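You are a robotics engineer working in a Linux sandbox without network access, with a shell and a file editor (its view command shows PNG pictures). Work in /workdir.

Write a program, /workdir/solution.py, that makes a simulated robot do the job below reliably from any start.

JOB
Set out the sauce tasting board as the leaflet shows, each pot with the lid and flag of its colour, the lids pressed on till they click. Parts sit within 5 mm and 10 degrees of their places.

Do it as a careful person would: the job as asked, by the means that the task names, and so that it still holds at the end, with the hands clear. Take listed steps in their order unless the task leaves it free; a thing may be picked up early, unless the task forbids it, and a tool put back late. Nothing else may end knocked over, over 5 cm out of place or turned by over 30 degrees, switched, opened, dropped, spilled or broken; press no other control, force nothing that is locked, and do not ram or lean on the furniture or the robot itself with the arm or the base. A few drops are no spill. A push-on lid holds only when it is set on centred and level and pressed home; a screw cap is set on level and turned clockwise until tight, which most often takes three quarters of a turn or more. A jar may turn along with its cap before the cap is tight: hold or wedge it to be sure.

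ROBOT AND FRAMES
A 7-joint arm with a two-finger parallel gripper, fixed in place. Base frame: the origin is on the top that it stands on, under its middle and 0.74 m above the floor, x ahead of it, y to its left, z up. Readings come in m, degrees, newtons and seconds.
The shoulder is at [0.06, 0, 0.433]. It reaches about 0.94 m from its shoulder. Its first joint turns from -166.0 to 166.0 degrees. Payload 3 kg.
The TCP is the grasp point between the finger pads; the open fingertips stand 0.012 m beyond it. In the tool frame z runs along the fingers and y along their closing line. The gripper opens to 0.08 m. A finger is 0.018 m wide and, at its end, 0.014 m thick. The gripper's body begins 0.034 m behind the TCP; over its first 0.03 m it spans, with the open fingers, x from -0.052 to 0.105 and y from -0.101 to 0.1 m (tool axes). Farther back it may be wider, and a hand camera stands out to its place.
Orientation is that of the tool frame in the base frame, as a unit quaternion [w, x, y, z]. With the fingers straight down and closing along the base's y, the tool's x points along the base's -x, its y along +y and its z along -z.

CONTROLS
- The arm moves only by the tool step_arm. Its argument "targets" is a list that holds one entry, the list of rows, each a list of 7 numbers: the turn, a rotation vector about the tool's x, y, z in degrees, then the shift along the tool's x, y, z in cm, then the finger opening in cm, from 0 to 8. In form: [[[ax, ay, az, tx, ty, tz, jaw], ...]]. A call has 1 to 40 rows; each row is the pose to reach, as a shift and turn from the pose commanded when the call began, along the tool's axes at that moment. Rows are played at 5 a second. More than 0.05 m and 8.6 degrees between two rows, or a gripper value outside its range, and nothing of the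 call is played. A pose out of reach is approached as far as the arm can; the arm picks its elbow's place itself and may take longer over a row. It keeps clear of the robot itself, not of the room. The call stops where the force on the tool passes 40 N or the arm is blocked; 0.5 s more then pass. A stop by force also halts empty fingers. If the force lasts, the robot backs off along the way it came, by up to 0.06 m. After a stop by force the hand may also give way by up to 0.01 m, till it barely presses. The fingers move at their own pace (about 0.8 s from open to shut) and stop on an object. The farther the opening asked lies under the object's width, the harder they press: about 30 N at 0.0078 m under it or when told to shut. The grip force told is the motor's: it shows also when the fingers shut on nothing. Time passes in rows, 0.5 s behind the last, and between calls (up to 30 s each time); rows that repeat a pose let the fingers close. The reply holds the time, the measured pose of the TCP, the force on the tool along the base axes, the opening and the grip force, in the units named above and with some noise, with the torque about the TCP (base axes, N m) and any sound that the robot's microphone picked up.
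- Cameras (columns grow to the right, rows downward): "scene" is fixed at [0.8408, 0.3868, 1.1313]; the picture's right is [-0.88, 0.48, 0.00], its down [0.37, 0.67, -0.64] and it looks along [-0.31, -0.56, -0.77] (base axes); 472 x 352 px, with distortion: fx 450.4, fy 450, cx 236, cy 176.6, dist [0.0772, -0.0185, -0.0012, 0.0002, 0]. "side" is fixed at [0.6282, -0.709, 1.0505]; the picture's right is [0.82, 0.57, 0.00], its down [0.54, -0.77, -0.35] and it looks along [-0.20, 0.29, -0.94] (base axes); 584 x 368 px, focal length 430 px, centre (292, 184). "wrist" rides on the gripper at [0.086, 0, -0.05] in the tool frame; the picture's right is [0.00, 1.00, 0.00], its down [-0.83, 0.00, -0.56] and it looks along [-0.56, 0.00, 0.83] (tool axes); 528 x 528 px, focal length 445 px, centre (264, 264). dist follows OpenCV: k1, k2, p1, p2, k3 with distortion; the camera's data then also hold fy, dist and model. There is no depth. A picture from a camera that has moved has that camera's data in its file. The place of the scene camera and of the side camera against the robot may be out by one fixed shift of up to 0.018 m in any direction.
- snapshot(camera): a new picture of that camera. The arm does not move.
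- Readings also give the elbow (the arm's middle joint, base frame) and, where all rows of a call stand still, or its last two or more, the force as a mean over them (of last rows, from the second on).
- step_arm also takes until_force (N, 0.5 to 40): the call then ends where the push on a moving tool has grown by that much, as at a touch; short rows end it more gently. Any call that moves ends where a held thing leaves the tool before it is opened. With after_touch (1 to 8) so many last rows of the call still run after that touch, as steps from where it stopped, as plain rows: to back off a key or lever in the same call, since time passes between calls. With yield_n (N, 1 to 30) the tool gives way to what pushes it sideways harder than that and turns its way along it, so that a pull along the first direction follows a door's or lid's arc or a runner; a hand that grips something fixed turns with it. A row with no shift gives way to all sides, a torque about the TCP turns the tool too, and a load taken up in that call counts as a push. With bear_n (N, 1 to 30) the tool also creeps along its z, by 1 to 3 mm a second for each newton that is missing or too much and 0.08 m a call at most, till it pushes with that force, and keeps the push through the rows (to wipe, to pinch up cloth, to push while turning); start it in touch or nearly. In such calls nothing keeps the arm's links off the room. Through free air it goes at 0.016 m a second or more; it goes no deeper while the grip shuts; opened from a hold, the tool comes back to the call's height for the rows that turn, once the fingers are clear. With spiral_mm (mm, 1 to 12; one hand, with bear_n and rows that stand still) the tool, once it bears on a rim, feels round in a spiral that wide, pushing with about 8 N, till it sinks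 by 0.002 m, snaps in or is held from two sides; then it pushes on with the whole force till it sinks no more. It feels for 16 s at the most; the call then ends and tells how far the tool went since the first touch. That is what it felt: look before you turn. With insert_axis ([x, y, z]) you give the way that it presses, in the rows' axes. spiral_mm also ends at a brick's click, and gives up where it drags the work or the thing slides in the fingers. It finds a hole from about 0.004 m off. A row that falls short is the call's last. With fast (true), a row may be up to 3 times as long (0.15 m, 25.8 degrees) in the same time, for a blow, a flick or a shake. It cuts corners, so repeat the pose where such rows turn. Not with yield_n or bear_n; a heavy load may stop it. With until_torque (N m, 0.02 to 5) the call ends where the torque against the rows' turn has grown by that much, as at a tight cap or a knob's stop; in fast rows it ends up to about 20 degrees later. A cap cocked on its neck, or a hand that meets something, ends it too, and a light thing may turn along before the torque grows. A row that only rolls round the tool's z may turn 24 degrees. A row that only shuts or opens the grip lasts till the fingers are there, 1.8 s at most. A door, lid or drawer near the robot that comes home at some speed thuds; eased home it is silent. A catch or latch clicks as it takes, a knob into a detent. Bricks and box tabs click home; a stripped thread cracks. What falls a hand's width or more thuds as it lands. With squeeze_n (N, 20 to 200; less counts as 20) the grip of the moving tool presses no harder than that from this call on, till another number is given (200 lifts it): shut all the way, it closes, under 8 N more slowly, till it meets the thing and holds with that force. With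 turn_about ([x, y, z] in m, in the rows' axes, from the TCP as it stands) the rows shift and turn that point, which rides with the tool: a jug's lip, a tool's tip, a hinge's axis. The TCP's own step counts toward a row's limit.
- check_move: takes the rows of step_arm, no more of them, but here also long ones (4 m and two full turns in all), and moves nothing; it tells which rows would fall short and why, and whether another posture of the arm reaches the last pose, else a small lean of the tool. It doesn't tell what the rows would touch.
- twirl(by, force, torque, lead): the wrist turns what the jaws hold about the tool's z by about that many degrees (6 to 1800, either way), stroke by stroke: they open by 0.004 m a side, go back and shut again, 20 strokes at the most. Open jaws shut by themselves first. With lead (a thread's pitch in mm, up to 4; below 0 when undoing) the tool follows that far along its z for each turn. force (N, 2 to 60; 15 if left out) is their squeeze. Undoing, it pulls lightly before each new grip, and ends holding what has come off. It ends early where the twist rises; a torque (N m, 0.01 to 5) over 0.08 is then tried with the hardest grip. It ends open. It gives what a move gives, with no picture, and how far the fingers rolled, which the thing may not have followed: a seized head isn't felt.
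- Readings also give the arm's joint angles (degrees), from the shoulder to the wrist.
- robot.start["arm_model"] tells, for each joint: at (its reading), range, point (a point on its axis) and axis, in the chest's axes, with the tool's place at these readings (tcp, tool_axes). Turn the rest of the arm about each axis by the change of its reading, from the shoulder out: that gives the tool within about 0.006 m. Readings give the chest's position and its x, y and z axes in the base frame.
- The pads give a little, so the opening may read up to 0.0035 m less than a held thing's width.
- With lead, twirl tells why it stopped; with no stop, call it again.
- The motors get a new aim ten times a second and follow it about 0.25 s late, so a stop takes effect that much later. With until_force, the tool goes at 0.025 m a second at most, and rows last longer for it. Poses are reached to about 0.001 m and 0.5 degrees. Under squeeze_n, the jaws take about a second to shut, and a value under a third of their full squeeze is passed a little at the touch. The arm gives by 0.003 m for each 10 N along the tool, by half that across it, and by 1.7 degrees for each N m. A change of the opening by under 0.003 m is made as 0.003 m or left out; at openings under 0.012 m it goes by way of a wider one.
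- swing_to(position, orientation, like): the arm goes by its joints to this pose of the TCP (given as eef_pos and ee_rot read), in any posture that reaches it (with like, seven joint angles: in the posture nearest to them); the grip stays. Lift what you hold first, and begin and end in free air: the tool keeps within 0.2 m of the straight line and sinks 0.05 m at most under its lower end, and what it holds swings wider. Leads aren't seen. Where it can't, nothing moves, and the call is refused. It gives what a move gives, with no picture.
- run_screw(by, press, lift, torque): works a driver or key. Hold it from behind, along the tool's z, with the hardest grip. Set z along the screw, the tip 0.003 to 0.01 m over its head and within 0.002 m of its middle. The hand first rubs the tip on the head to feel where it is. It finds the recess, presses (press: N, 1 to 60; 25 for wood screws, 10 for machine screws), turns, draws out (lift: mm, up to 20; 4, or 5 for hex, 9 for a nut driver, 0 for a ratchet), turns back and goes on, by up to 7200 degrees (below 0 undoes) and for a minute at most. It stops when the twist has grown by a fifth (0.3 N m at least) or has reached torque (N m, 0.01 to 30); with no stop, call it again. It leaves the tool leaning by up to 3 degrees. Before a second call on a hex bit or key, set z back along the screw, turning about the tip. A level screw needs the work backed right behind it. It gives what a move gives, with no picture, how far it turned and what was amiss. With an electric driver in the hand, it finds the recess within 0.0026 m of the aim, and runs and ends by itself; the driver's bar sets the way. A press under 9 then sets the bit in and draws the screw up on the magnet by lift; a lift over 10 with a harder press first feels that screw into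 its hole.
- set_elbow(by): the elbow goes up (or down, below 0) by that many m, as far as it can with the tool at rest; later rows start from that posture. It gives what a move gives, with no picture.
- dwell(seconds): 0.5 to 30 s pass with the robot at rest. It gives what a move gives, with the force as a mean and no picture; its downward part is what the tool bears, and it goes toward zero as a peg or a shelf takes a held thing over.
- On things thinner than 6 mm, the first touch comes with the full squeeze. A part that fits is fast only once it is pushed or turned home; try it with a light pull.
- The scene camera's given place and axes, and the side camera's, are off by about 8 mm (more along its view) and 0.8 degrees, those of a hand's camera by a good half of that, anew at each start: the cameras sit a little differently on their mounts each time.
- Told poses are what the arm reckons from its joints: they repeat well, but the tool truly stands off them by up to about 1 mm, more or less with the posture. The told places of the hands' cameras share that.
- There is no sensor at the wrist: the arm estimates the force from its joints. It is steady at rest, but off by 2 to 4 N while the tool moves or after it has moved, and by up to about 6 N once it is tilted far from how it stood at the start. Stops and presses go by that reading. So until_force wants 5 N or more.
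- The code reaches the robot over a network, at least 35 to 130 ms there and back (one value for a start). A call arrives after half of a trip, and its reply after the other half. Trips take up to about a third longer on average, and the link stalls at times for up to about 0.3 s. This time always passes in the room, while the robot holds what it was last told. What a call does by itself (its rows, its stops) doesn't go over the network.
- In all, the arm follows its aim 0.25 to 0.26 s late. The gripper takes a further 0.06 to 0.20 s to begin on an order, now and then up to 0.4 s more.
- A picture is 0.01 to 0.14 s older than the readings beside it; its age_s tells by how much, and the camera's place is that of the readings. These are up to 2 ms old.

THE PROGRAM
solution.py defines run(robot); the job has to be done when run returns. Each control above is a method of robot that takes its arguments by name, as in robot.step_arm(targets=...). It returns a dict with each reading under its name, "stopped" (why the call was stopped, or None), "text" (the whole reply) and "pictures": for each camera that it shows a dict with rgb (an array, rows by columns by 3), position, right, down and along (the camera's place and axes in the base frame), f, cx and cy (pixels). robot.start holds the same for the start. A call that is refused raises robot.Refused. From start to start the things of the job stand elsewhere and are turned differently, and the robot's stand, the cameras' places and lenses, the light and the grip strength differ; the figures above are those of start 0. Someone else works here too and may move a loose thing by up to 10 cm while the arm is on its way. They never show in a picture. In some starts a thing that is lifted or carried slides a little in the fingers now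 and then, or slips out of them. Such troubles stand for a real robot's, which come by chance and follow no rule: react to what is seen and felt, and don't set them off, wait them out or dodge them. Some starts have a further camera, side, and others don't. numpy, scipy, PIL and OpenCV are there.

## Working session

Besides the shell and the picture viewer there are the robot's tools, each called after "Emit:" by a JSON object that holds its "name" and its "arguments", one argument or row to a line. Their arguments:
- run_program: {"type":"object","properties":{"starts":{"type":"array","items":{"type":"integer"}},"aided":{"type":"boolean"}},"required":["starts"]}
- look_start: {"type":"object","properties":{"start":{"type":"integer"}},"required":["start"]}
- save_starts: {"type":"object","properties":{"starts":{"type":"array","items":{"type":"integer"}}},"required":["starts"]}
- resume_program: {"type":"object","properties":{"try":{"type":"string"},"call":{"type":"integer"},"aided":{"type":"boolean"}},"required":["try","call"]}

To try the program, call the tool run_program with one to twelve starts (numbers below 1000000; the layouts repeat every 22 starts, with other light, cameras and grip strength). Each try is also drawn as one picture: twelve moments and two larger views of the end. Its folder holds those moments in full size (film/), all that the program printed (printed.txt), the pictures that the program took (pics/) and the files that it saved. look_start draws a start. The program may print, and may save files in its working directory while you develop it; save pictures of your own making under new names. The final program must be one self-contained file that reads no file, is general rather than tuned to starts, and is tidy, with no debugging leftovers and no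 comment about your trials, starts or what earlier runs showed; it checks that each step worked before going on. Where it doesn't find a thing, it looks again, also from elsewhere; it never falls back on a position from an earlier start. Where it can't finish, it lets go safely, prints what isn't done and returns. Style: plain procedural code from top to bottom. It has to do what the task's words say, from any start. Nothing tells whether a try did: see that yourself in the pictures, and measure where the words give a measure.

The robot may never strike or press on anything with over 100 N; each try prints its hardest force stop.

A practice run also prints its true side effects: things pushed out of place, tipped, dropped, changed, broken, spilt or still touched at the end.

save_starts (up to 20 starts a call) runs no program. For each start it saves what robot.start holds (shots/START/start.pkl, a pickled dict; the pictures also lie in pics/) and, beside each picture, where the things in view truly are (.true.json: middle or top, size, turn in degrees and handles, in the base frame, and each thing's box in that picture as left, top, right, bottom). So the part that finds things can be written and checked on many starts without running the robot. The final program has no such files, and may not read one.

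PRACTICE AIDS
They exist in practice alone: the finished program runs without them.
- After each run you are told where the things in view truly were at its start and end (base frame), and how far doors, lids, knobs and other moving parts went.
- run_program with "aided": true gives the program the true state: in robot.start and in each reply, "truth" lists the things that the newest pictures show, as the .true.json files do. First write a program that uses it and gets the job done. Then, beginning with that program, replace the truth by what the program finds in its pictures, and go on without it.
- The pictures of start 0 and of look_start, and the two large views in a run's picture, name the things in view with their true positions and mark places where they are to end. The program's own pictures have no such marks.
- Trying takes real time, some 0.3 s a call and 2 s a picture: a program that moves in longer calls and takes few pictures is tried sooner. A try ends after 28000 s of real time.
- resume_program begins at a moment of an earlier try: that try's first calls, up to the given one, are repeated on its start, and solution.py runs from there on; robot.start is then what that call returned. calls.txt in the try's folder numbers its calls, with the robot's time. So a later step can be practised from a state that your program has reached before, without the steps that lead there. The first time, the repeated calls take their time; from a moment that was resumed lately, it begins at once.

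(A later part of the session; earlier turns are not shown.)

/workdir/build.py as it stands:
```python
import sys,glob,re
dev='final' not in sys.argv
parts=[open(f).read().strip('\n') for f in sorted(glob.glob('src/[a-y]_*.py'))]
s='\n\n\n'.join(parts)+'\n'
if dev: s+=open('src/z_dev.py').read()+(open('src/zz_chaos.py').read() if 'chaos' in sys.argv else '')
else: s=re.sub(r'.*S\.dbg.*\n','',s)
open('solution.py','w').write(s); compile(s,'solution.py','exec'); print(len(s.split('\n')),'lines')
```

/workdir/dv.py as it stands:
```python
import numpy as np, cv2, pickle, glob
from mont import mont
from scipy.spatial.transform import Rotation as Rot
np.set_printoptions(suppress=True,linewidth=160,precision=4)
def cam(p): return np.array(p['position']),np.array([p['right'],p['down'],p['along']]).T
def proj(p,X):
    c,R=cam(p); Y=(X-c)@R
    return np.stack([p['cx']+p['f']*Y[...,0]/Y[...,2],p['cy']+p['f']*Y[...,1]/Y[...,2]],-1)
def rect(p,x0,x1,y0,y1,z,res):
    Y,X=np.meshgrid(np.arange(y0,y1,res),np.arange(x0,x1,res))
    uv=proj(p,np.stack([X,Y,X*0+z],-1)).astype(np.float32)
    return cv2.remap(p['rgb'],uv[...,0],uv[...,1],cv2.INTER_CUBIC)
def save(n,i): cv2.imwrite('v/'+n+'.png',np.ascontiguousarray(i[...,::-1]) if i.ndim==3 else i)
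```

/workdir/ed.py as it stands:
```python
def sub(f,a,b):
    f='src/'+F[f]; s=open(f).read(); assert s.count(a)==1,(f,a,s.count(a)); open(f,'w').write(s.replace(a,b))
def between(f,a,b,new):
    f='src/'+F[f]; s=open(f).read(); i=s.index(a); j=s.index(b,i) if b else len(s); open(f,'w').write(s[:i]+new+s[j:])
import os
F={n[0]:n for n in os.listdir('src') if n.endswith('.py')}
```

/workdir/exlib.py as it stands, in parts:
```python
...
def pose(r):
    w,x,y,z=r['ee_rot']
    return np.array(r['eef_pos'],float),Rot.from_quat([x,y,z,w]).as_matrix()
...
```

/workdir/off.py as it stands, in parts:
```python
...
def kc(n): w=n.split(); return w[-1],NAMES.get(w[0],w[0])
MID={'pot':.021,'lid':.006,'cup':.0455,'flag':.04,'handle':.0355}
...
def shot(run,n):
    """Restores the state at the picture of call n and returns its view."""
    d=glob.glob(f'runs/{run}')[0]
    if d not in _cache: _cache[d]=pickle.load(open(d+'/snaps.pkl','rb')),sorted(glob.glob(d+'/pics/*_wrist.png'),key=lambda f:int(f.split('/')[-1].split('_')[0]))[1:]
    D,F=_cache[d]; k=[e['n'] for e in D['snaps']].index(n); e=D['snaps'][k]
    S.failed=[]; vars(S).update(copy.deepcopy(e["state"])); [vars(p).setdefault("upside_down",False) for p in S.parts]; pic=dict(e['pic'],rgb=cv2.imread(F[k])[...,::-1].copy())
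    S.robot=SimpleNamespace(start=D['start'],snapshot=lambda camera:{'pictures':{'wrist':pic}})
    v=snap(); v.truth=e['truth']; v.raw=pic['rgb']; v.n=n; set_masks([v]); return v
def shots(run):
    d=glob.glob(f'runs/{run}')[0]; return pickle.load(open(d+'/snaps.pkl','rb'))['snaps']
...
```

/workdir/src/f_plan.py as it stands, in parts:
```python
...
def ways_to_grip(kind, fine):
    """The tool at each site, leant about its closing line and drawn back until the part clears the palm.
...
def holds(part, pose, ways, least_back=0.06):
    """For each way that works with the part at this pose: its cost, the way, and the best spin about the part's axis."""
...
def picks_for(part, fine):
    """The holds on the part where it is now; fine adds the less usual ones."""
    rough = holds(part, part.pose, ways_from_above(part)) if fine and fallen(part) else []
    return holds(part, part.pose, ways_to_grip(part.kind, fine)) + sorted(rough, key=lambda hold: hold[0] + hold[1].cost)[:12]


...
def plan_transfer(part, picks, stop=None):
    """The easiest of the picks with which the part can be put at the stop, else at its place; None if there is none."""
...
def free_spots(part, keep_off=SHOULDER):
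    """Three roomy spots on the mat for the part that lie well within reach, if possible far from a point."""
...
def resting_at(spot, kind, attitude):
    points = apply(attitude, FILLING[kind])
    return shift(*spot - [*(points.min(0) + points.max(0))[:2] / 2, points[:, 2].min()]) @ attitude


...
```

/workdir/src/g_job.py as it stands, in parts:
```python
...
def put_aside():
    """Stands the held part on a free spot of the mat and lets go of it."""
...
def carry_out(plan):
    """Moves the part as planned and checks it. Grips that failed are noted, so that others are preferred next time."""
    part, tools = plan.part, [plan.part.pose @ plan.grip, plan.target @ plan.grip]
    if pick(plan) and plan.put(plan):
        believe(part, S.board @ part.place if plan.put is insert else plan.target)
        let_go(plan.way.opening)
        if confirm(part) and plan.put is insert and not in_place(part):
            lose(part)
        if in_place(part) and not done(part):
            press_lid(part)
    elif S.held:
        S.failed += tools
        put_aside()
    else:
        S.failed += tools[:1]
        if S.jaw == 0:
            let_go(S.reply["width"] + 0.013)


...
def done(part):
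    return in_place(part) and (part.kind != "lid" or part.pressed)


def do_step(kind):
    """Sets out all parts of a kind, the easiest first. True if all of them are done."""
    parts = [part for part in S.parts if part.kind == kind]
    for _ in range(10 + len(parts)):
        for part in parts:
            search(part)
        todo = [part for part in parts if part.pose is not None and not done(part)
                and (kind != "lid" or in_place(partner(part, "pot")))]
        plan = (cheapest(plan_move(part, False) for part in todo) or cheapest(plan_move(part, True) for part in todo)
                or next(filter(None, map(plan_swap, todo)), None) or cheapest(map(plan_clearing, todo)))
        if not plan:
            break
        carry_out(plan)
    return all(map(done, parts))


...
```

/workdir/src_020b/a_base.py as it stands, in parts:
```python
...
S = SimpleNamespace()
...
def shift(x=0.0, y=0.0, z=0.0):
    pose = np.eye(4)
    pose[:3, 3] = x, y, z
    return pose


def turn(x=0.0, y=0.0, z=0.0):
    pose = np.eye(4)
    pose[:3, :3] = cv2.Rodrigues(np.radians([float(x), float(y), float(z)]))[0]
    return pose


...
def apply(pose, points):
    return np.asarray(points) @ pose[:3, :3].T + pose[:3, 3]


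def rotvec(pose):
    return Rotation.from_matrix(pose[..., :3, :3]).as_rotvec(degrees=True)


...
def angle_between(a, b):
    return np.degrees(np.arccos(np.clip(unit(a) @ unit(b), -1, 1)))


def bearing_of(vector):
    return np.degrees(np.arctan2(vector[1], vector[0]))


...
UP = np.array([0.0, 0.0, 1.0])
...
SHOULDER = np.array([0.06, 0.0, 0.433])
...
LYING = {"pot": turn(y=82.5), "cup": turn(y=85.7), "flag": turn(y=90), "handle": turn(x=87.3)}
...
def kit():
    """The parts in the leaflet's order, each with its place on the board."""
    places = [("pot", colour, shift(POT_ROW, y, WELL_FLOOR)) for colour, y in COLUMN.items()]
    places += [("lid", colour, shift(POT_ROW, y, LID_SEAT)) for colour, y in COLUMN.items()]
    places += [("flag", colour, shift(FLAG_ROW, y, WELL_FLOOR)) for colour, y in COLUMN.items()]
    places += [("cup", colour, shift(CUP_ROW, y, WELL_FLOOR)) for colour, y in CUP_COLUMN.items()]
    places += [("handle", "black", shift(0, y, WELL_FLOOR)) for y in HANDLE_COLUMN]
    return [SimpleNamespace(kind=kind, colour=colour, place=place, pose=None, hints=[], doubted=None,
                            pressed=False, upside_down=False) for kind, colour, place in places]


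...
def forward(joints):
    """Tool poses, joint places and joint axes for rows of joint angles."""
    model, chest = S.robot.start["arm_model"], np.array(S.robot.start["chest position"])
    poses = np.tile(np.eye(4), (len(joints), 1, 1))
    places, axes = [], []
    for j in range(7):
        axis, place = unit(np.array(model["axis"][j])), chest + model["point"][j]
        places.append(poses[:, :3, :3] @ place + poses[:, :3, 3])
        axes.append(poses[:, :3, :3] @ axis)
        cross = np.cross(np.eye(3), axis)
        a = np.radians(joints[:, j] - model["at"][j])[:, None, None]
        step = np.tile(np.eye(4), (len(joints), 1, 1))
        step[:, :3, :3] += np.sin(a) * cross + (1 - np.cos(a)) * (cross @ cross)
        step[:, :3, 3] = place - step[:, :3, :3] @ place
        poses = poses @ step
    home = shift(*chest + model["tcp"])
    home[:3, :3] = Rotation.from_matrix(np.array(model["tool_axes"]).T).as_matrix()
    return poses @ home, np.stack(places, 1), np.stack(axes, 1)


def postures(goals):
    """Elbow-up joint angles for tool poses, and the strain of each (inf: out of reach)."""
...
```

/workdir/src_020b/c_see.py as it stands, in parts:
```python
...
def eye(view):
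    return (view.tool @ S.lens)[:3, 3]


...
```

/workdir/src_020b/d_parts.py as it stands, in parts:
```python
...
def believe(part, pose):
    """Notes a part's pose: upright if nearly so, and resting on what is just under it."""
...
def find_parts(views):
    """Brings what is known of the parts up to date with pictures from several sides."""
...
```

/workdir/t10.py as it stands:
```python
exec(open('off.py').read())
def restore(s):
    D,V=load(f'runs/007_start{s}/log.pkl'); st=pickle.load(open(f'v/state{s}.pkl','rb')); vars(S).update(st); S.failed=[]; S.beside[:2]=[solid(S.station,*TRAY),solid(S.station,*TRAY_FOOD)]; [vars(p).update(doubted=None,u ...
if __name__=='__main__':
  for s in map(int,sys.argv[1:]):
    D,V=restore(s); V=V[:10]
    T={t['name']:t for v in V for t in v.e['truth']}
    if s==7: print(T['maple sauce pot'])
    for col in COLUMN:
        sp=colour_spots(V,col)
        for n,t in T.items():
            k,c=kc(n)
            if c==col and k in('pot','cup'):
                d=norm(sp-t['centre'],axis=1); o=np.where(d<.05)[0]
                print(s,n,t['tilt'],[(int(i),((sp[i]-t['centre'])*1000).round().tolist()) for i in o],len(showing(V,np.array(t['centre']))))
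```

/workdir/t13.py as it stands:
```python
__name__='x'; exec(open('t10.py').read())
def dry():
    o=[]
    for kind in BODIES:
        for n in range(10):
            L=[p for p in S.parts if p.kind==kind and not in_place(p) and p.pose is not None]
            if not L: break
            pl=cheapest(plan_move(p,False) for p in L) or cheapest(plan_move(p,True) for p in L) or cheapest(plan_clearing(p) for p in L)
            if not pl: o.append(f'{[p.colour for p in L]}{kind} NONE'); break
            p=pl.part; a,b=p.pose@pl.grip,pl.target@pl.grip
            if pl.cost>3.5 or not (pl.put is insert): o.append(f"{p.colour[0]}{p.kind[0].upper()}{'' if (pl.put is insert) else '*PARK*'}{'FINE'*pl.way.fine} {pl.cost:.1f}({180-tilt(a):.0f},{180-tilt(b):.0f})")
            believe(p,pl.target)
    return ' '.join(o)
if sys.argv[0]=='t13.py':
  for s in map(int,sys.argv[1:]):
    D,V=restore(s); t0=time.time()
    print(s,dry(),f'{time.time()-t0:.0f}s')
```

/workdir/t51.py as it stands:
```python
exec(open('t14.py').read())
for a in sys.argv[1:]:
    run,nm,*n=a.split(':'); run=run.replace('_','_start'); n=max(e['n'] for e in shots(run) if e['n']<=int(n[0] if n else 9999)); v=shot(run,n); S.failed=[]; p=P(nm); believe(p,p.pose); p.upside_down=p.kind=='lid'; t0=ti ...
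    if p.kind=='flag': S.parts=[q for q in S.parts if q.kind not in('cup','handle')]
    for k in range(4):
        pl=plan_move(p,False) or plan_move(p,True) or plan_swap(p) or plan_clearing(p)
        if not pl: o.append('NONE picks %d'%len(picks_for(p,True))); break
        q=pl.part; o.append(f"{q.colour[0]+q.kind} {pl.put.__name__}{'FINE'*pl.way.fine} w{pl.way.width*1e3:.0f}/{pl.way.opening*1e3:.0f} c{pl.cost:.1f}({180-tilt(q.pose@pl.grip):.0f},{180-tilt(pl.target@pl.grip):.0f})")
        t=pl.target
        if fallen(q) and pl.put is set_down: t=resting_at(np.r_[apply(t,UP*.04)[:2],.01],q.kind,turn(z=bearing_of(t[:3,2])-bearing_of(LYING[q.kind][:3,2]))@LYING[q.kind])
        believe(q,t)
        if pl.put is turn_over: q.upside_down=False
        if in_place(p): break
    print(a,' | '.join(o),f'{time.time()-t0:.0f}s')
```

```bash
cd /workdir && (time timeout 550 python3 t49.py 020_55:34:black_handle+:9 020_63:33:orange_flag:9 2>&1 | tail -20)
```

```text
020_55:34:black_handle+:9
Traceback (most recent call last):
  File "/workdir/t49.py", line 17, in <module>
    find_parts(V); print('  ->',[(q.pose is not None and (heart(q.kind,q.pose)*1e3).round()) for q in S.parts if (q.kind,q.colour)==(p.kind,p.colour)],f'{time.time()-t0:.0f}s')
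    ~~~~~~~~~~^^^
  File "src/d_parts.py", line 212, in find_parts
    spots[part.colour] = colour_spots(views, part.colour)
                         ~~~~~~~~~~~~^^^^^^^^^^^^^^^^^^^^
  File "src/d_parts.py", line 145, in colour_spots
    agreed = ndimage.gaussian_filter(agreement(views, colour, space) ** 2, 1.5)
                                     ~~~~~~~~~^^^^^^^^^^^^^^^^^^^^^^
  File "src/c_see.py", line 79, in agreement
    total = sum(sample(np.dstack([likeness(view, colour) * view.mask, view.mask]), project(view, points)) for view in views)
  File "src/c_see.py", line 79, in <genexpr>
    total = sum(sample(np.dstack([likeness(view, colour) * view.mask, view.mask]), project(view, points)) for view in views)
                                  ~~~~~~~~^^^^^^^^^^^^^^
  File "src/c_see.py", line 66, in likeness
    level = np.log((cv2.GaussianBlur(view.rgb, (0, 0), 1) + 12) / (S.grey + 12))
                                                                   ^^^^^^
AttributeError: 'types.SimpleNamespace' object has no attribute 'grey'
real	0m0.800s
user	0m0.698s
sys	0m0.096s
```

```bash
cd /workdir && cat off.py t31.py t52.py; grep -n "snapshot" runs/020_start55/calls.txt | head -14 | cut -c1-80
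```

```text
import os; os.environ['OMP_NUM_THREADS']='1'; os.environ['OPENBLAS_NUM_THREADS']='1'
import pickle,time,sys,glob
from dv import mont,save
for f in sorted(glob.glob('src/[a-y]_*.py')): exec(compile(open(f).read(),f,'exec'))
np.set_printoptions(suppress=True,linewidth=170,precision=2)
def load(path):
    D=pickle.load(open(path,'rb')); S.robot=SimpleNamespace(start=D['start']); S.lens=LENS; S.parts=kit(); S.held=None; S.beside=[]
    V=[]
    for e in D['log']:
        S.robot.snapshot=lambda camera:{'pictures':{'wrist':e['pic']}}; S.tool=e['tool']; S.reply={'width':e['width']}
        v=snap(); v.e=e; v.tag=e['tag']; V.append(v)
    return D,V
SV=(0,1,2,4,5,6,7,8,9,10,11,12)
NAMES={'maple':'yellow','ginger':'orange','chilli':'red','herb':'green','celery':'green','carrot':'orange','board':'black'}
def kc(n): w=n.split(); return w[-1],NAMES.get(w[0],w[0])
MID={'pot':.021,'lid':.006,'cup':.0455,'flag':.04,'handle':.0355}
def draw(v,kind,pose,size=None,W=400,gain=1):
    px,n=drawn(v,pose,BOARD_LINES if kind=='board' else outline(v,kind,pose,0.003)); px=px[(abs(px-264)<270).all(1)]
    if len(px)==0: px=np.array([[0,0],[528,528.]])
    c=(px.min(0)+px.max(0))/2; size=size or int(np.ptp(px,axis=0).max()+40); z=W/size
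    i=cv2.warpAffine(np.clip(v.rgb*gain,0,255).astype(np.uint8),np.array([[z,0,W/2-z*c[0]],[0,z,W/2-z*c[1]]]),(W,W),flags=cv2.INTER_CUBIC)
    for p in (px-c)*z+W/2: cv2.circle(i,tuple(np.clip(p,-999,999).round().astype(int).tolist()),1,(0,255,255),-1)
    return i
import copy
_cache={}
def shot(run,n):
    """Restores the state at the picture of call n and returns its view."""
    d=glob.glob(f'runs/{run}')[0]
    if d not in _cache: _cache[d]=pickle.load(open(d+'/snaps.pkl','rb')),sorted(glob.glob(d+'/pics/*_wrist.png'),key=lambda f:int(f.split('/')[-1].split('_')[0]))[1:]
    D,F=_cache[d]; k=[e['n'] for e in D['snaps']].index(n); e=D['snaps'][k]
    S.failed=[]; vars(S).update(copy.deepcopy(e["state"])); [vars(p).setdefault("upside_down",False) for p in S.parts]; pic=dict(e['pic'],rgb=cv2.imread(F[k])[...,::-1].copy())
    S.robot=SimpleNamespace(start=D['start'],snapshot=lambda camera:{'pictures':{'wrist':pic}})
    v=snap(); v.truth=e['truth']; v.raw=pic['rgb']; v.n=n; set_masks([v]); return v
def shots(run):
    d=glob.glob(f'runs/{run}')[0]; return pickle.load(open(d+'/snaps.pkl','rb'))['snaps']
def true_of(v,p,near):
    T=[t for t in v.truth if kc(t['name'])==(p.kind,p.colour)]
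    return min(T,key=lambda t:norm(t['centre']-near),default=None)
def P(name): return next(p for p in S.parts if p.colour+'_'+p.kind==name.rstrip('+-') and (p.kind!='handle' or (p.place[1,3]>0)==('+' in name)))
exec(open('t14.py').read())
ims=[]
for a in sys.argv[1:]:
    run,nm=a.split(':'); run=run.replace('_','_start'); N=[e['n'] for e in shots(run)][-9:]
    V=[shot(run,n) for n in N]; p=P(nm)
    print(a,'base',heart(p.kind,p.pose)*1e3,'station',apply(inv(S.station),heart(p.kind,p.pose))*1000,'axis',p.pose[:3,2])
    why(p,p.pose,True); pk=holds(p,p.pose,ways_to_grip(p.kind,True)); print(' picks',len(pk),[(round(c,1),round(angle_between(-w.pose[:3,2],UP))) for c,w,s in pk][:8])
    v=showing(V,heart(p.kind,p.pose)); ims.append(draw(v[0],p.kind,p.pose,size=330,W=400))
save('a',mont(ims,3))
exec(open('t14.py').read())
for a in sys.argv[1:]:
    run,nm=a.split(':'); run=run.replace('_','_start'); v=shot(run,shots(run)[-1]['n']); p=P(nm); S.parts=[q for q in S.parts if q.kind not in('cup','handle')]; N=names(p); sol=obstacles(but=p)
    for w in ways_to_grip('flag',True):
      for s in (0,180):
        t=S.board@p.place@turn(z=s)@w.pose
        if not w.flat or t[2,0]<-.6: continue
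        j,st=postures([t]); b=gaps(apply(t,PALM),sol); f=gaps(apply(t,np.vstack(fingers(w.opening))),sol); print(t[:3,2].round(2),'cam',t[2,0].round(2),st.round(1),postures([t@shift(z=-.06)])[1].round(1),N[b.argmin()],round(b.min()*1e3),N[f.argmin()],round(f.min()*1e3),round(crowding(t,j[0],w,sol),1))
4:4 5.6 s snapshot
7:7 10.2 s snapshot
10:10 13.5 s snapshot
14:14 22.8 s snapshot
18:18 29.3 s snapshot
21:21 32.2 s snapshot
25:25 37.5 s snapshot
28:28 41.6 s snapshot
31:31 44.5 s snapshot
34:34 47.5 s snapshot
39:39 86.8 s snapshot
45:45 99.3 s snapshot
47:47 101.9 s snapshot
51:51 110.0 s snapshot
```

```bash
cd /workdir && cat > t53.py <<'EOF'
exec(open('off.py').read())
for a in sys.argv[1:]:
    run=a.replace('_','_start'); E=shots(run); k=next(i for i,e in enumerate(E) if 'grey' in e['state'])
    V=[shot(run,e['n']) for e in E[k-9:k]]; shot(run,E[k]['n']); S.parts=kit(); S.held=None; t0=time.time()
    find_parts(V); o=[]
    for p in S.parts:
        if p.pose is None: o.append(p.colour+p.kind+' LOST'); continue
        m=apply(p.pose,UP*MID[p.kind]); T=[t for v in V[-4:] for t in v.truth if kc(t['name'])==(p.kind,p.colour)] or [t for v in V for t in v.truth if kc(t['name'])==(p.kind,p.colour)]
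        e=min([norm(t['centre']-m) for t in T],default=0)
        if e>.004: o.append(f'{p.colour}{p.kind} {e*1e3:.0f}')
    print(a,o,f'{time.time()-t0:.0f}s',flush=True)
EOF
(timeout 560 python3 t53.py 020_55 020_63 020_44 020_47 020_48 020_50 > o1.txt 2>&1 &) ; timeout 560 python3 t52.py 020_57:green_flag 020_61:red_flag; timeout 400 python3 t53.py 020_51 020_52 020_57 020_59 020_61 020_62; cat o1.txt
```

```text
[ 0.59 -0.   -0.81] cam -0.59 [0.7] [inf] rflag 26 rflag 15 0
[-0.59 -0.   -0.81] cam -0.59 [inf] [0.4] glid 18 rflag 16 0
[ 0.5  -0.   -0.87] cam -0.5 [0.7] [inf] rflag 28 rflag 15 0
[-0.5  -0.   -0.87] cam -0.5 [inf] [0.6] glid 25 rflag 16 0
[-0.5  -0.   -0.87] cam 0.5 [0.] [0.] rflag 31 rflag 16 0
[ 0.5  -0.   -0.87] cam 0.5 [inf] [inf] rflag 28 rflag 15 0
[-0.59 -0.   -0.81] cam 0.59 [0.] [0.] glid 30 rflag 16 0
[ 0.59 -0.   -0.81] cam 0.59 [inf] [0.] rflag 26 rflag 15 0
[-0.67  0.   -0.74] cam 0.67 [0.] [0.] glid 21 glid 14 0
[ 0.67 -0.   -0.74] cam 0.67 [inf] [0.] rflag 26 rflag 16 0.0
[-0.74  0.   -0.67] cam 0.74 [0.] [0.] glid 11 glid 14 0.5
[ 0.74 -0.   -0.67] cam 0.74 [inf] [0.] leaf 6 rflag 16 inf
[-0.81  0.   -0.59] cam 0.81 [0.] [0.] glid 2 glid 13 3.8
[ 0.81 -0.   -0.59] cam 0.81 [inf] [0.] leaf -20 rflag 16 inf
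[-0.87  0.   -0.5 ] cam 0.87 [0.] [0.] glid -4 glid 12 inf
[ 0.87 -0.   -0.5 ] cam 0.87 [inf] [0.1] leaf -41 rflag 16 inf
[ 0.59 -0.   -0.81] cam -0.59 [0.3] [inf] gflag 28 gflag 14 0
[-0.59 -0.   -0.81] cam -0.59 [inf] [inf] rlid 19 gflag 15 0
[ 0.5  -0.   -0.87] cam -0.5 [0.2] [inf] gflag 29 gflag 15 0
[-0.5  -0.   -0.87] cam -0.5 [inf] [inf] rlid 26 gflag 15 0
[-0.5  -0.   -0.87] cam 0.5 [0.] [0.] gflag 33 gflag 15 0
[ 0.5  -0.   -0.87] cam 0.5 [inf] [0.1] gflag 29 gflag 15 0
[-0.59 -0.   -0.81] cam 0.59 [0.] [0.] oflag 30 gflag 15 0
[ 0.59 -0.   -0.81] cam 0.59 [inf] [0.1] gflag 28 gflag 14 0
[-0.67  0.   -0.74] cam 0.67 [0.] [0.] rlid 21 rlid 14 0
[ 0.67 -0.   -0.74] cam 0.67 [inf] [0.1] gflag 27 gflag 15 0
[-0.74  0.   -0.67] cam 0.74 [0.] [0.] rlid 12 rlid 14 0.4
[ 0.74 -0.   -0.67] cam 0.74 [inf] [0.1] leaf 23 gflag 15 2.3
[-0.81  0.   -0.59] cam 0.81 [0.] [0.] rlid 3 rlid 13 3.5
[ 0.81 -0.   -0.59] cam 0.81 [inf] [0.1] leaf -3 gflag 15 inf
[-0.87  0.   -0.5 ] cam 0.87 [0.] [0.] rlid -4 rlid 12 inf
[ 0.87 -0.   -0.5 ] cam 0.87 [inf] [0.1] leaf -27 gflag 15 inf
020_51 [] 17s
020_52 [] 20s
020_57 [] 22s
020_59 [] 17s
020_61 [] 16s
020_62 [] 16s
020_55 [] 24s
020_63 [] 18s
020_44 [] 21s
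020_47 [] 17s
020_48 [] 14s
```

```bash
cd /workdir && cat o1.txt | tail -1; cat > t54.py <<'EOF'
exec(open('t14.py').read())
for a in sys.argv[1:]:
    run,nm=a.split(':'); run=run.replace('_','_start'); v=shot(run,shots(run)[-1]['n']); p=P(nm); S.parts=[q for q in S.parts if q.kind not in('cup','handle')]; believe(p,p.pose); S.failed=[]
    print(S.robot.start['arm_model']['range'])
    for w in ways_to_grip('flag',True):
      for s in (0,180):
        t=S.board@p.place@turn(z=s)@w.pose
        if not w.flat or not -.6<t[2,0]<0: continue
        j,st=postures([t@shift(z=-b) for b in (0,.015,.03,.045,.06)]+[shift(z=.04)@t]); print(t[:3,2].round(2),st.round(1),j[0].round(),j[2].round())
    picks=picks_for(p,True); ways=ways_to_grip('flag',False)
    print([ (round(angle_between(-w.pose[:3,2],UP)),w.flat,round(w.blind,1)) for w in ways])
    for spot in free_spots(p):
        o=[]
        for h in range(0,360,30):
            stop=resting_at(spot,'flag',turn(z=h)@LYING['flag']); heading = bearing_of(stop[:3, 2]) - bearing_of(p.pose[:3, 2]); carried = resting_at(spot + 0.005 * UP, 'flag', turn(z=heading) @ p.pose)
            a1=plan_transfer(p,picks,carried); later=holds(p,stop,ways); a2=plan_transfer(p,later); l2=holds(p,stop,ways_to_grip('flag',True)); a3=plan_transfer(p,l2)
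            o.append(f'{h}:{int(bool(a1))},{len(later)},{int(bool(a2))},{len(l2)},{int(bool(a3))}')
        print(spot,' '.join(o))
EOF
python3 t54.py 020_57:green_flag 020_61:red_flag
```

```text
020_50 [] 19s
[[-164.0, 164.0], [-99.0, 99.0], [-164.0, 164.0], [6.0, 174.0], [-164.0, 164.0], [-33.0, 179.0], [-209.0, 119.0]]
[ 0.59 -0.   -0.81] [0.7 0.6 inf inf inf inf] [-123.   47.   34.  167.  -26.  -27.  -74.] [-130.   42.   43.  172.  -14.  -26.  -81.]
[-0.59 -0.   -0.81] [inf inf inf inf 0.4 inf] [ 19.  42. -47. 145.  20.  40. 132.] [ 17.  35. -47. 144.  10.  43. 139.]
[ 0.5  -0.   -0.87] [0.7 0.7 inf inf inf inf] [-114.   40.   32.  168.  -22.  -26.  -69.] [-122.   35.   40.  173.  -16.  -25.  -72.]
[-0.5  -0.   -0.87] [inf inf inf inf 0.6 inf] [ 17.  37. -47. 149.  22.  34. 129.] [ 12.  28. -45. 149.   5.  37. 141.]
[(60, False, np.float64(0.0)), (48, False, np.float64(0.0)), (36, False, np.float64(0.0)), (24, False, np.float64(0.0)), (12, False, np.float64(0.0)), (0, False, np.float64(0.0)), (12, False, np.float64(0.0)), (24, False, np.float64(3.8)), (36, False, np.float64(8.0)), (48, False, np.float64(8.0)), (60, False, np.float64(8.0)), (60, True, np.float64(0.0)), (48, True, np.float64(0.0)), (36, True, np.float64(0.0)), (36, True, np.float64(8.0)), (48, True, np.float64(8.0)), (60, True, np.float64(8.0))]
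[ 0.44 -0.02  0.01] 0:1,4,0,6,0 30:1,4,0,6,0 60:1,4,0,6,0 90:1,4,0,6,0 120:1,4,0,6,0 150:1,0,0,0,0 180:1,0,0,0,0 210:1,0,0,0,0 240:1,2,0,4,0 270:1,1,0,2,0 300:1,2,0,4,0 330:1,4,0,6,0
[ 0.22 -0.62  0.01] 0:1,1,0,2,0 30:1,1,0,1,0 60:1,0,0,0,0 90:1,0,0,0,0 120:1,1,0,1,0 150:1,0,0,0,0 180:1,0,0,0,0 210:1,0,0,0,0 240:1,1,0,1,0 270:1,0,0,0,0 300:1,0,0,0,0 330:1,1,0,2,0
[ 0.31 -0.62  0.01] 0:1,2,0,3,0 30:1,0,0,0,0 60:1,0,0,0,0 90:1,0,0,0,0 120:0,0,0,0,0 150:1,1,0,1,0 180:1,1,0,2,0 210:1,2,0,4,0 240:1,1,0,1,0 270:1,0,0,0,0 300:1,0,0,0,0 330:1,0,0,0,0
[[-164.0, 164.0], [-99.0, 99.0], [-164.0, 164.0], [6.0, 174.0], [-164.0, 164.0], [-33.0, 179.0], [-209.0, 119.0]]
[ 0.59 -0.   -0.81] [0.3 0.3 0.3 inf inf inf] [-122.   51.   44.  156.  -11.  -17.  -80.] [-131.   48.   54.  159.    4.  -13.  -93.]
[-0.59 -0.   -0.81] [inf inf inf inf inf inf] [ 14.  52. -50. 129.  25.  49. 124.] [ 14.  48. -50. 128.  19.  52. 128.]
[ 0.5  -0.   -0.87] [0.2 0.2 0.3 inf inf inf] [-114.   43.   42.  156.   -8.  -16.  -74.] [-124.   40.   53.  160.    7.  -12.  -87.]
[-0.5  -0.   -0.87] [inf inf inf inf inf inf] [ 13.  48. -49. 133.  26.  43. 122.] [ 12.  42. -49. 132.  19.  45. 128.]
[(60, False, np.float64(0.0)), (48, False, np.float64(0.0)), (36, False, np.float64(0.0)), (24, False, np.float64(0.0)), (12, False, np.float64(0.0)), (0, False, np.float64(0.0)), (12, False, np.float64(0.0)), (24, False, np.float64(3.8)), (36, False, np.float64(8.0)), (48, False, np.float64(8.0)), (60, False, np.float64(8.0)), (60, True, np.float64(0.0)), (48, True, np.float64(0.0)), (36, True, np.float64(0.0)), (36, True, np.float64(8.0)), (48, True, np.float64(8.0)), (60, True, np.float64(8.0))]
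[ 0.49 -0.15  0.01] 0:1,4,0,6,0 30:1,4,0,6,0 60:1,2,0,4,0 90:1,2,0,4,0 120:1,2,0,4,0 150:1,0,0,0,0 180:1,0,0,0,0 210:1,1,0,1,0 240:1,1,0,1,0 270:1,0,0,0,0 300:1,2,0,3,0 330:1,4,0,5,0
[ 0.49 -0.06  0.01] 0:1,4,0,6,0 30:1,4,0,6,0 60:1,3,0,5,0 90:1,4,0,6,0 120:1,3,0,5,0 150:1,0,0,0,0 180:1,0,0,0,0 210:1,0,0,0,0 240:1,2,0,3,0 270:1,2,0,4,0 300:1,2,0,4,0 330:1,4,0,6,0
[ 0.26 -0.62  0.01] 0:1,1,0,2,0 30:1,1,0,1,0 60:1,0,0,0,0 90:1,0,0,0,0 120:1,2,0,3,0 150:1,0,0,0,0 180:1,1,0,1,0 210:1,3,0,5,0 240:1,2,0,2,0 270:1,0,0,0,0 300:1,0,0,0,0 330:1,1,0,1,0
```

```bash
cd /workdir && cat > e1.py <<'EOF'
exec(open('ed.py').read())
between('a','def postures(goals):',None,'''def solve_joints(goals, joints):
    """Joint angles near the given ones that reach the tool poses, and the strain of each (inf: out of reach)."""
    low, high = np.array(S.robot.start["arm_model"]["range"]).T
    easy_low, easy_high = low + [25, 89, 100, 36, 40, 20, 32], high - [25, 8, 100, 7, 40, 20, 32]
    habit = np.array([0, 0, 0.01, 0, 0.002, 0, 0])
    for weight in np.r_[np.geomspace(10, 1500, 26), [1500] * 8]:
        poses, places, axes = forward(joints)
        miss = np.c_[goals[:, :3, 3] - poses[:, :3, 3],
                     0.2 * np.radians(rotvec(goals[:, :3, :3] @ poses[:, :3, :3].transpose(0, 2, 1)))]
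        slope = np.radians(weight) * np.concatenate([np.cross(axes, poses[:, None, :3, 3] - places), 0.2 * axes], 2)
        beyond = joints - np.clip(joints, easy_low, easy_high)
        stiff = (beyond != 0) / np.where(beyond > 0, np.minimum(high - easy_high, 18), 18)
        damping = 2e-4 + 2e-4 * weight ** 2 * norm(miss, axis=1, keepdims=True)
        normal = slope @ slope.transpose(0, 2, 1) + (stiff ** 2 + habit ** 2 + damping)[:, :, None] * np.eye(7)
        pull = (slope @ miss[:, :, None])[:, :, 0] * weight - stiff ** 2 * beyond - habit ** 2 * joints
        step = np.linalg.solve(normal, pull[:, :, None])[:, :, 0]
        joints = joints + step / np.maximum(1, np.abs(step).max(1, keepdims=True) / 25)
    strain = ((stiff * beyond) ** 2 + (habit * joints) ** 2).sum(1)
    good = (norm(miss, axis=1) < 0.001) & (joints > low + 1).all(1) & (joints < high - 1).all(1) & (joints[:, 1] > -33)
    return joints, np.where(good, strain, np.inf)


def postures(goals):
    """Elbow-up joint angles for tool poses, and their strains. Near its stops the last joint is tried both ways round."""
    goals, count = np.array(goals), len(goals)
    bearing = np.degrees(np.arctan2(goals[:, 1, 3], goals[:, 0, 3] - SHOULDER[0]))
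    heading = np.degrees(np.arctan2(-goals[:, 1, 0] - goals[:, 0, 1], goals[:, 1, 1] - goals[:, 0, 0]))
    starts, roll = np.tile([0.0, 25, 0, 120, 0, 35, 0], (count, 1)), (bearing - heading + 225) % 360 - 180
    starts[:, 0], starts[:, 6] = bearing, roll - 45
    twice = np.flatnonzero(np.abs(roll) > 150)
    others = starts[twice] - 360 * np.outer(np.sign(roll[twice]), np.eye(7)[6])
    joints, strains = solve_joints(np.vstack([goals, goals[twice]]), np.vstack([starts, others]))
    chosen = np.arange(count)
    chosen[twice] = np.where(strains[count:] < strains[twice], count + np.arange(len(twice)), twice)
    return joints[chosen], strains[chosen]
''')
EOF
python3 e1.py && python3 build.py && python3 t54.py 020_57:green_flag | head -5 && (time timeout 550 python3 t51.py 020_57:green_flag 020_61:red_flag 020_51:black_handle+ 020_44:orange_flag 020_62:yellow_flag 020_57:red_lid 2>&1 | tail -20)
```

```text
1629 lines
[[-164.0, 164.0], [-99.0, 99.0], [-164.0, 164.0], [6.0, 174.0], [-164.0, 164.0], [-33.0, 179.0], [-209.0, 119.0]]
[ 0.59 -0.   -0.81] [0.7 0.6 inf inf inf inf] [-123.   47.   34.  167.  -26.  -27.  -74.] [-130.   42.   43.  172.  -14.  -26.  -81.]
[-0.59 -0.   -0.81] [0.1 0.2 0.2 0.3 0.4 0.4] [ -63.   28.   20.  142.  -45.   50. -182.] [ -63.   25.   23.  142.  -41.   54. -184.]
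[ 0.5  -0.   -0.87] [0.7 0.7 inf inf inf inf] [-114.   40.   32.  168.  -22.  -26.  -69.] [-122.   35.   40.  173.  -16.  -25.  -72.]
[-0.5  -0.   -0.87] [0.2 0.2 0.3 0.5 0.6 0.5] [ -65.   25.   20.  146.  -46.   43. -183.] [ -65.   21.   22.  146.  -40.   46. -186.]
020_57:green_flag gflag set_downFINE w24/33 c18.6(12,12) | gflag insert w35/48 c8.7(54,36) 6s
020_61:red_flag rflag set_downFINE w24/33 c18.7(24,24) | rflag insert w35/48 c9.3(54,36) 4s
020_51:black_handle+ bhandle set_downFINE w8/17 c23.0(0,0) | bhandle insert w8/21 c14.8(51,36) 7s
020_44:orange_flag oflag set_downFINE w35/44 c17.2(0,0) | oflag insert w35/48 c9.0(54,36) 4s
020_62:yellow_flag NONE picks 0 2s
020_57:red_lid rlid turn_over w58/71 c6.5(12,12) | rlid insert w58/71 c0.6(12,12) 1s
real	0m25.505s
user	0m25.413s
sys	0m0.092s
```

```bash
cd /workdir; (timeout 560 python3 t13.py 0 1 2 4 5 6 > o1.txt 2>&1 &) ; python3 t31.py 020_62:yellow_flag | tail -5; timeout 500 python3 t13.py 7 8 9 10 11 12; cat o1.txt
```

```text
  way34 b60 spin1 lean40 strain0.1 tips board -19 palm board -21
  way23 b60 spin0 lean40 strain0.0 tips board -19 palm board -21
  way33 b54 spin1 lean43 strain0.2 tips board -19 palm board -24
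  way24 b54 spin0 lean43 strain0.0 tips board -19 palm board -24
 picks 0 []
7 gC*PARK* 14.1(18,22) gC*PARK* 7.8(26,60) bH 9.3(24,24) bH 7.8(33,33) 36s
8 gC*PARK* 4.2(12,12) yP 3.8(36,36) oC*PARK*FINE 13.8(18,17) oC*PARK* 6.8(26,60) bH 3.9(6,6) bH 4.1(6,6) 37s
9 gC*PARK* 13.0(15,2) gC*PARK* 7.3(26,60) bH 7.0(24,24) bH 9.0(38,38) 43s
10 gP*PARK* 13.7(27,26) gP*PARK* 8.0(23,60) bH 6.9(24,24) bH 9.1(38,38) 62s
11 oP*PARK* 7.1(21,60) bH 6.6(24,24) bH 8.1(38,38) 37s
12 oP*PARK* 19.7(24,60) gP*PARK*FINE 10.0(39,48) rLFINE 8.8(18,18) bH 9.2(24,24) bH 7.8(33,33) 44s
0 gC*PARK* 12.8(12,10) gC*PARK* 7.4(29,60) bH 6.9(24,24) bH 9.0(38,38) 35s
1 yP*PARK*FINE 11.2(19,10) yP 4.5(59,24) bH 6.9(24,24) bH 9.0(38,38) 42s
2 bH 9.2(24,24) bH 7.8(33,33) 29s
4 oC*PARK* 7.1(27,60) bH 4.7(6,6) bH 6.8(30,30) 31s
5 bH 9.2(24,24) bH 7.8(33,33) 25s
6 bH 7.0(24,24) bH 9.0(38,38) 22s
```

View /workdir/v/a.png

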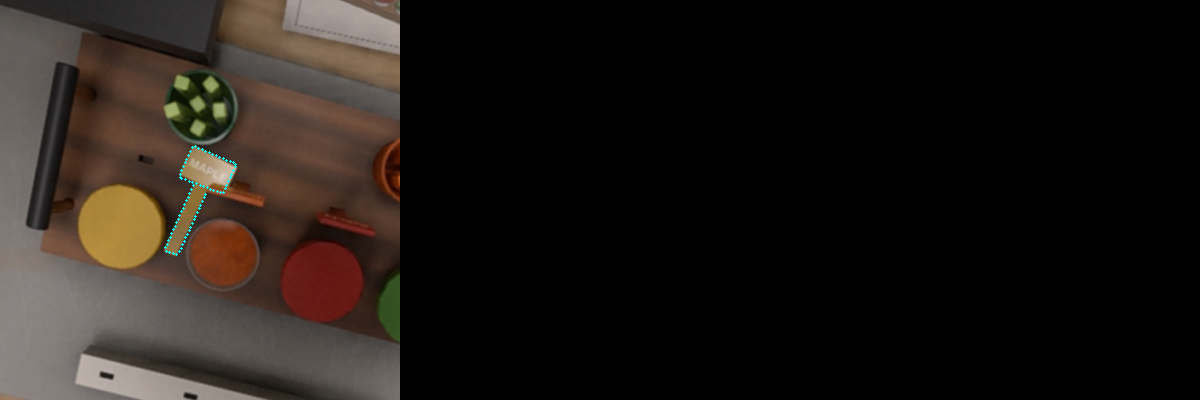

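```bash
cd /workdir && cat > e1.py <<'EOF'
exec(open('ed.py').read())
sub('a','''                            pressed=False, upside_down=False) for''','''                            pressed=False, upside_down=False, misfits=0) for''')
sub('g','''        S.failed += tools
        put_aside()''','''        S.failed += tools
        part.misfits += 1
        put_aside()''')
sub('g','''        todo = [part for part in parts if part.pose is not None and not done(part)
''','''        todo = [part for part in parts if part.pose is not None and not done(part) and part.misfits < 5
''')
EOF
python3 e1.py && python3 build.py && cat rep.py
```

```text
1630 lines
import sys,glob,re
for d in sorted(glob.glob(f'runs/{sys.argv[1]}*'),key=lambda d:int(d.split('start')[1])):
    try: L=open(d+'/log.txt').read().split('\n')
    except FileNotFoundError: continue
    o=[]
    def nm(n): return n[0]+n.split('_')[1][0].upper()
    for l in L:
        m=re.search(r'#(\d+) +insert (\S+) pecks (\S+) ?(click)?',l)
        if m: o.append(nm(m[2])+(m[3] if m[3]!='1' else '')+('(noclick)' if 'lid' in m[2] and not m[4] else '')); continue
        m=re.search(r'#(\d+) +(!+\w+) (\S*)',l)
        if m: o.append(f"{m[2]}:{nm(m[3]) if re.match(r'(yel|ora|red|gre|bla)',m[3]) else ''}#{m[1]}"); continue
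        m=re.search(r'#(\d+) .*!STOP (.*)',l)
        if m: o.append(f"[{'SLIP' if 'left the' in m[2] else m[2][:50]}#{m[1]}]"); continue
        m=re.search(r'#(\d+) .*(heard: (?!snap)\w+|out of reach)',l)
        if m: o.append(f"[{m[2]}#{m[1]}]"); continue
        m=re.search(r'#(\d+) .*PLAN (\S+) PARK',l)
        if m: o.append(f"park:{nm(m[2])}#{m[1]}"); continue
        m=re.search(r'#(\d+) .*find_parts (\d+) lost: \[(.+)\]',l)
        if m: o.append(f"lost{m[2]}:{''.join(nm(x) for x in re.findall(r'[a-z_]+',m[3]))}#{m[1]}")
    print(d.split('start')[1],'|',' '.join(o),'|',L[-2].strip(),'swings',sum(l.endswith(' swing') for l in L))
```

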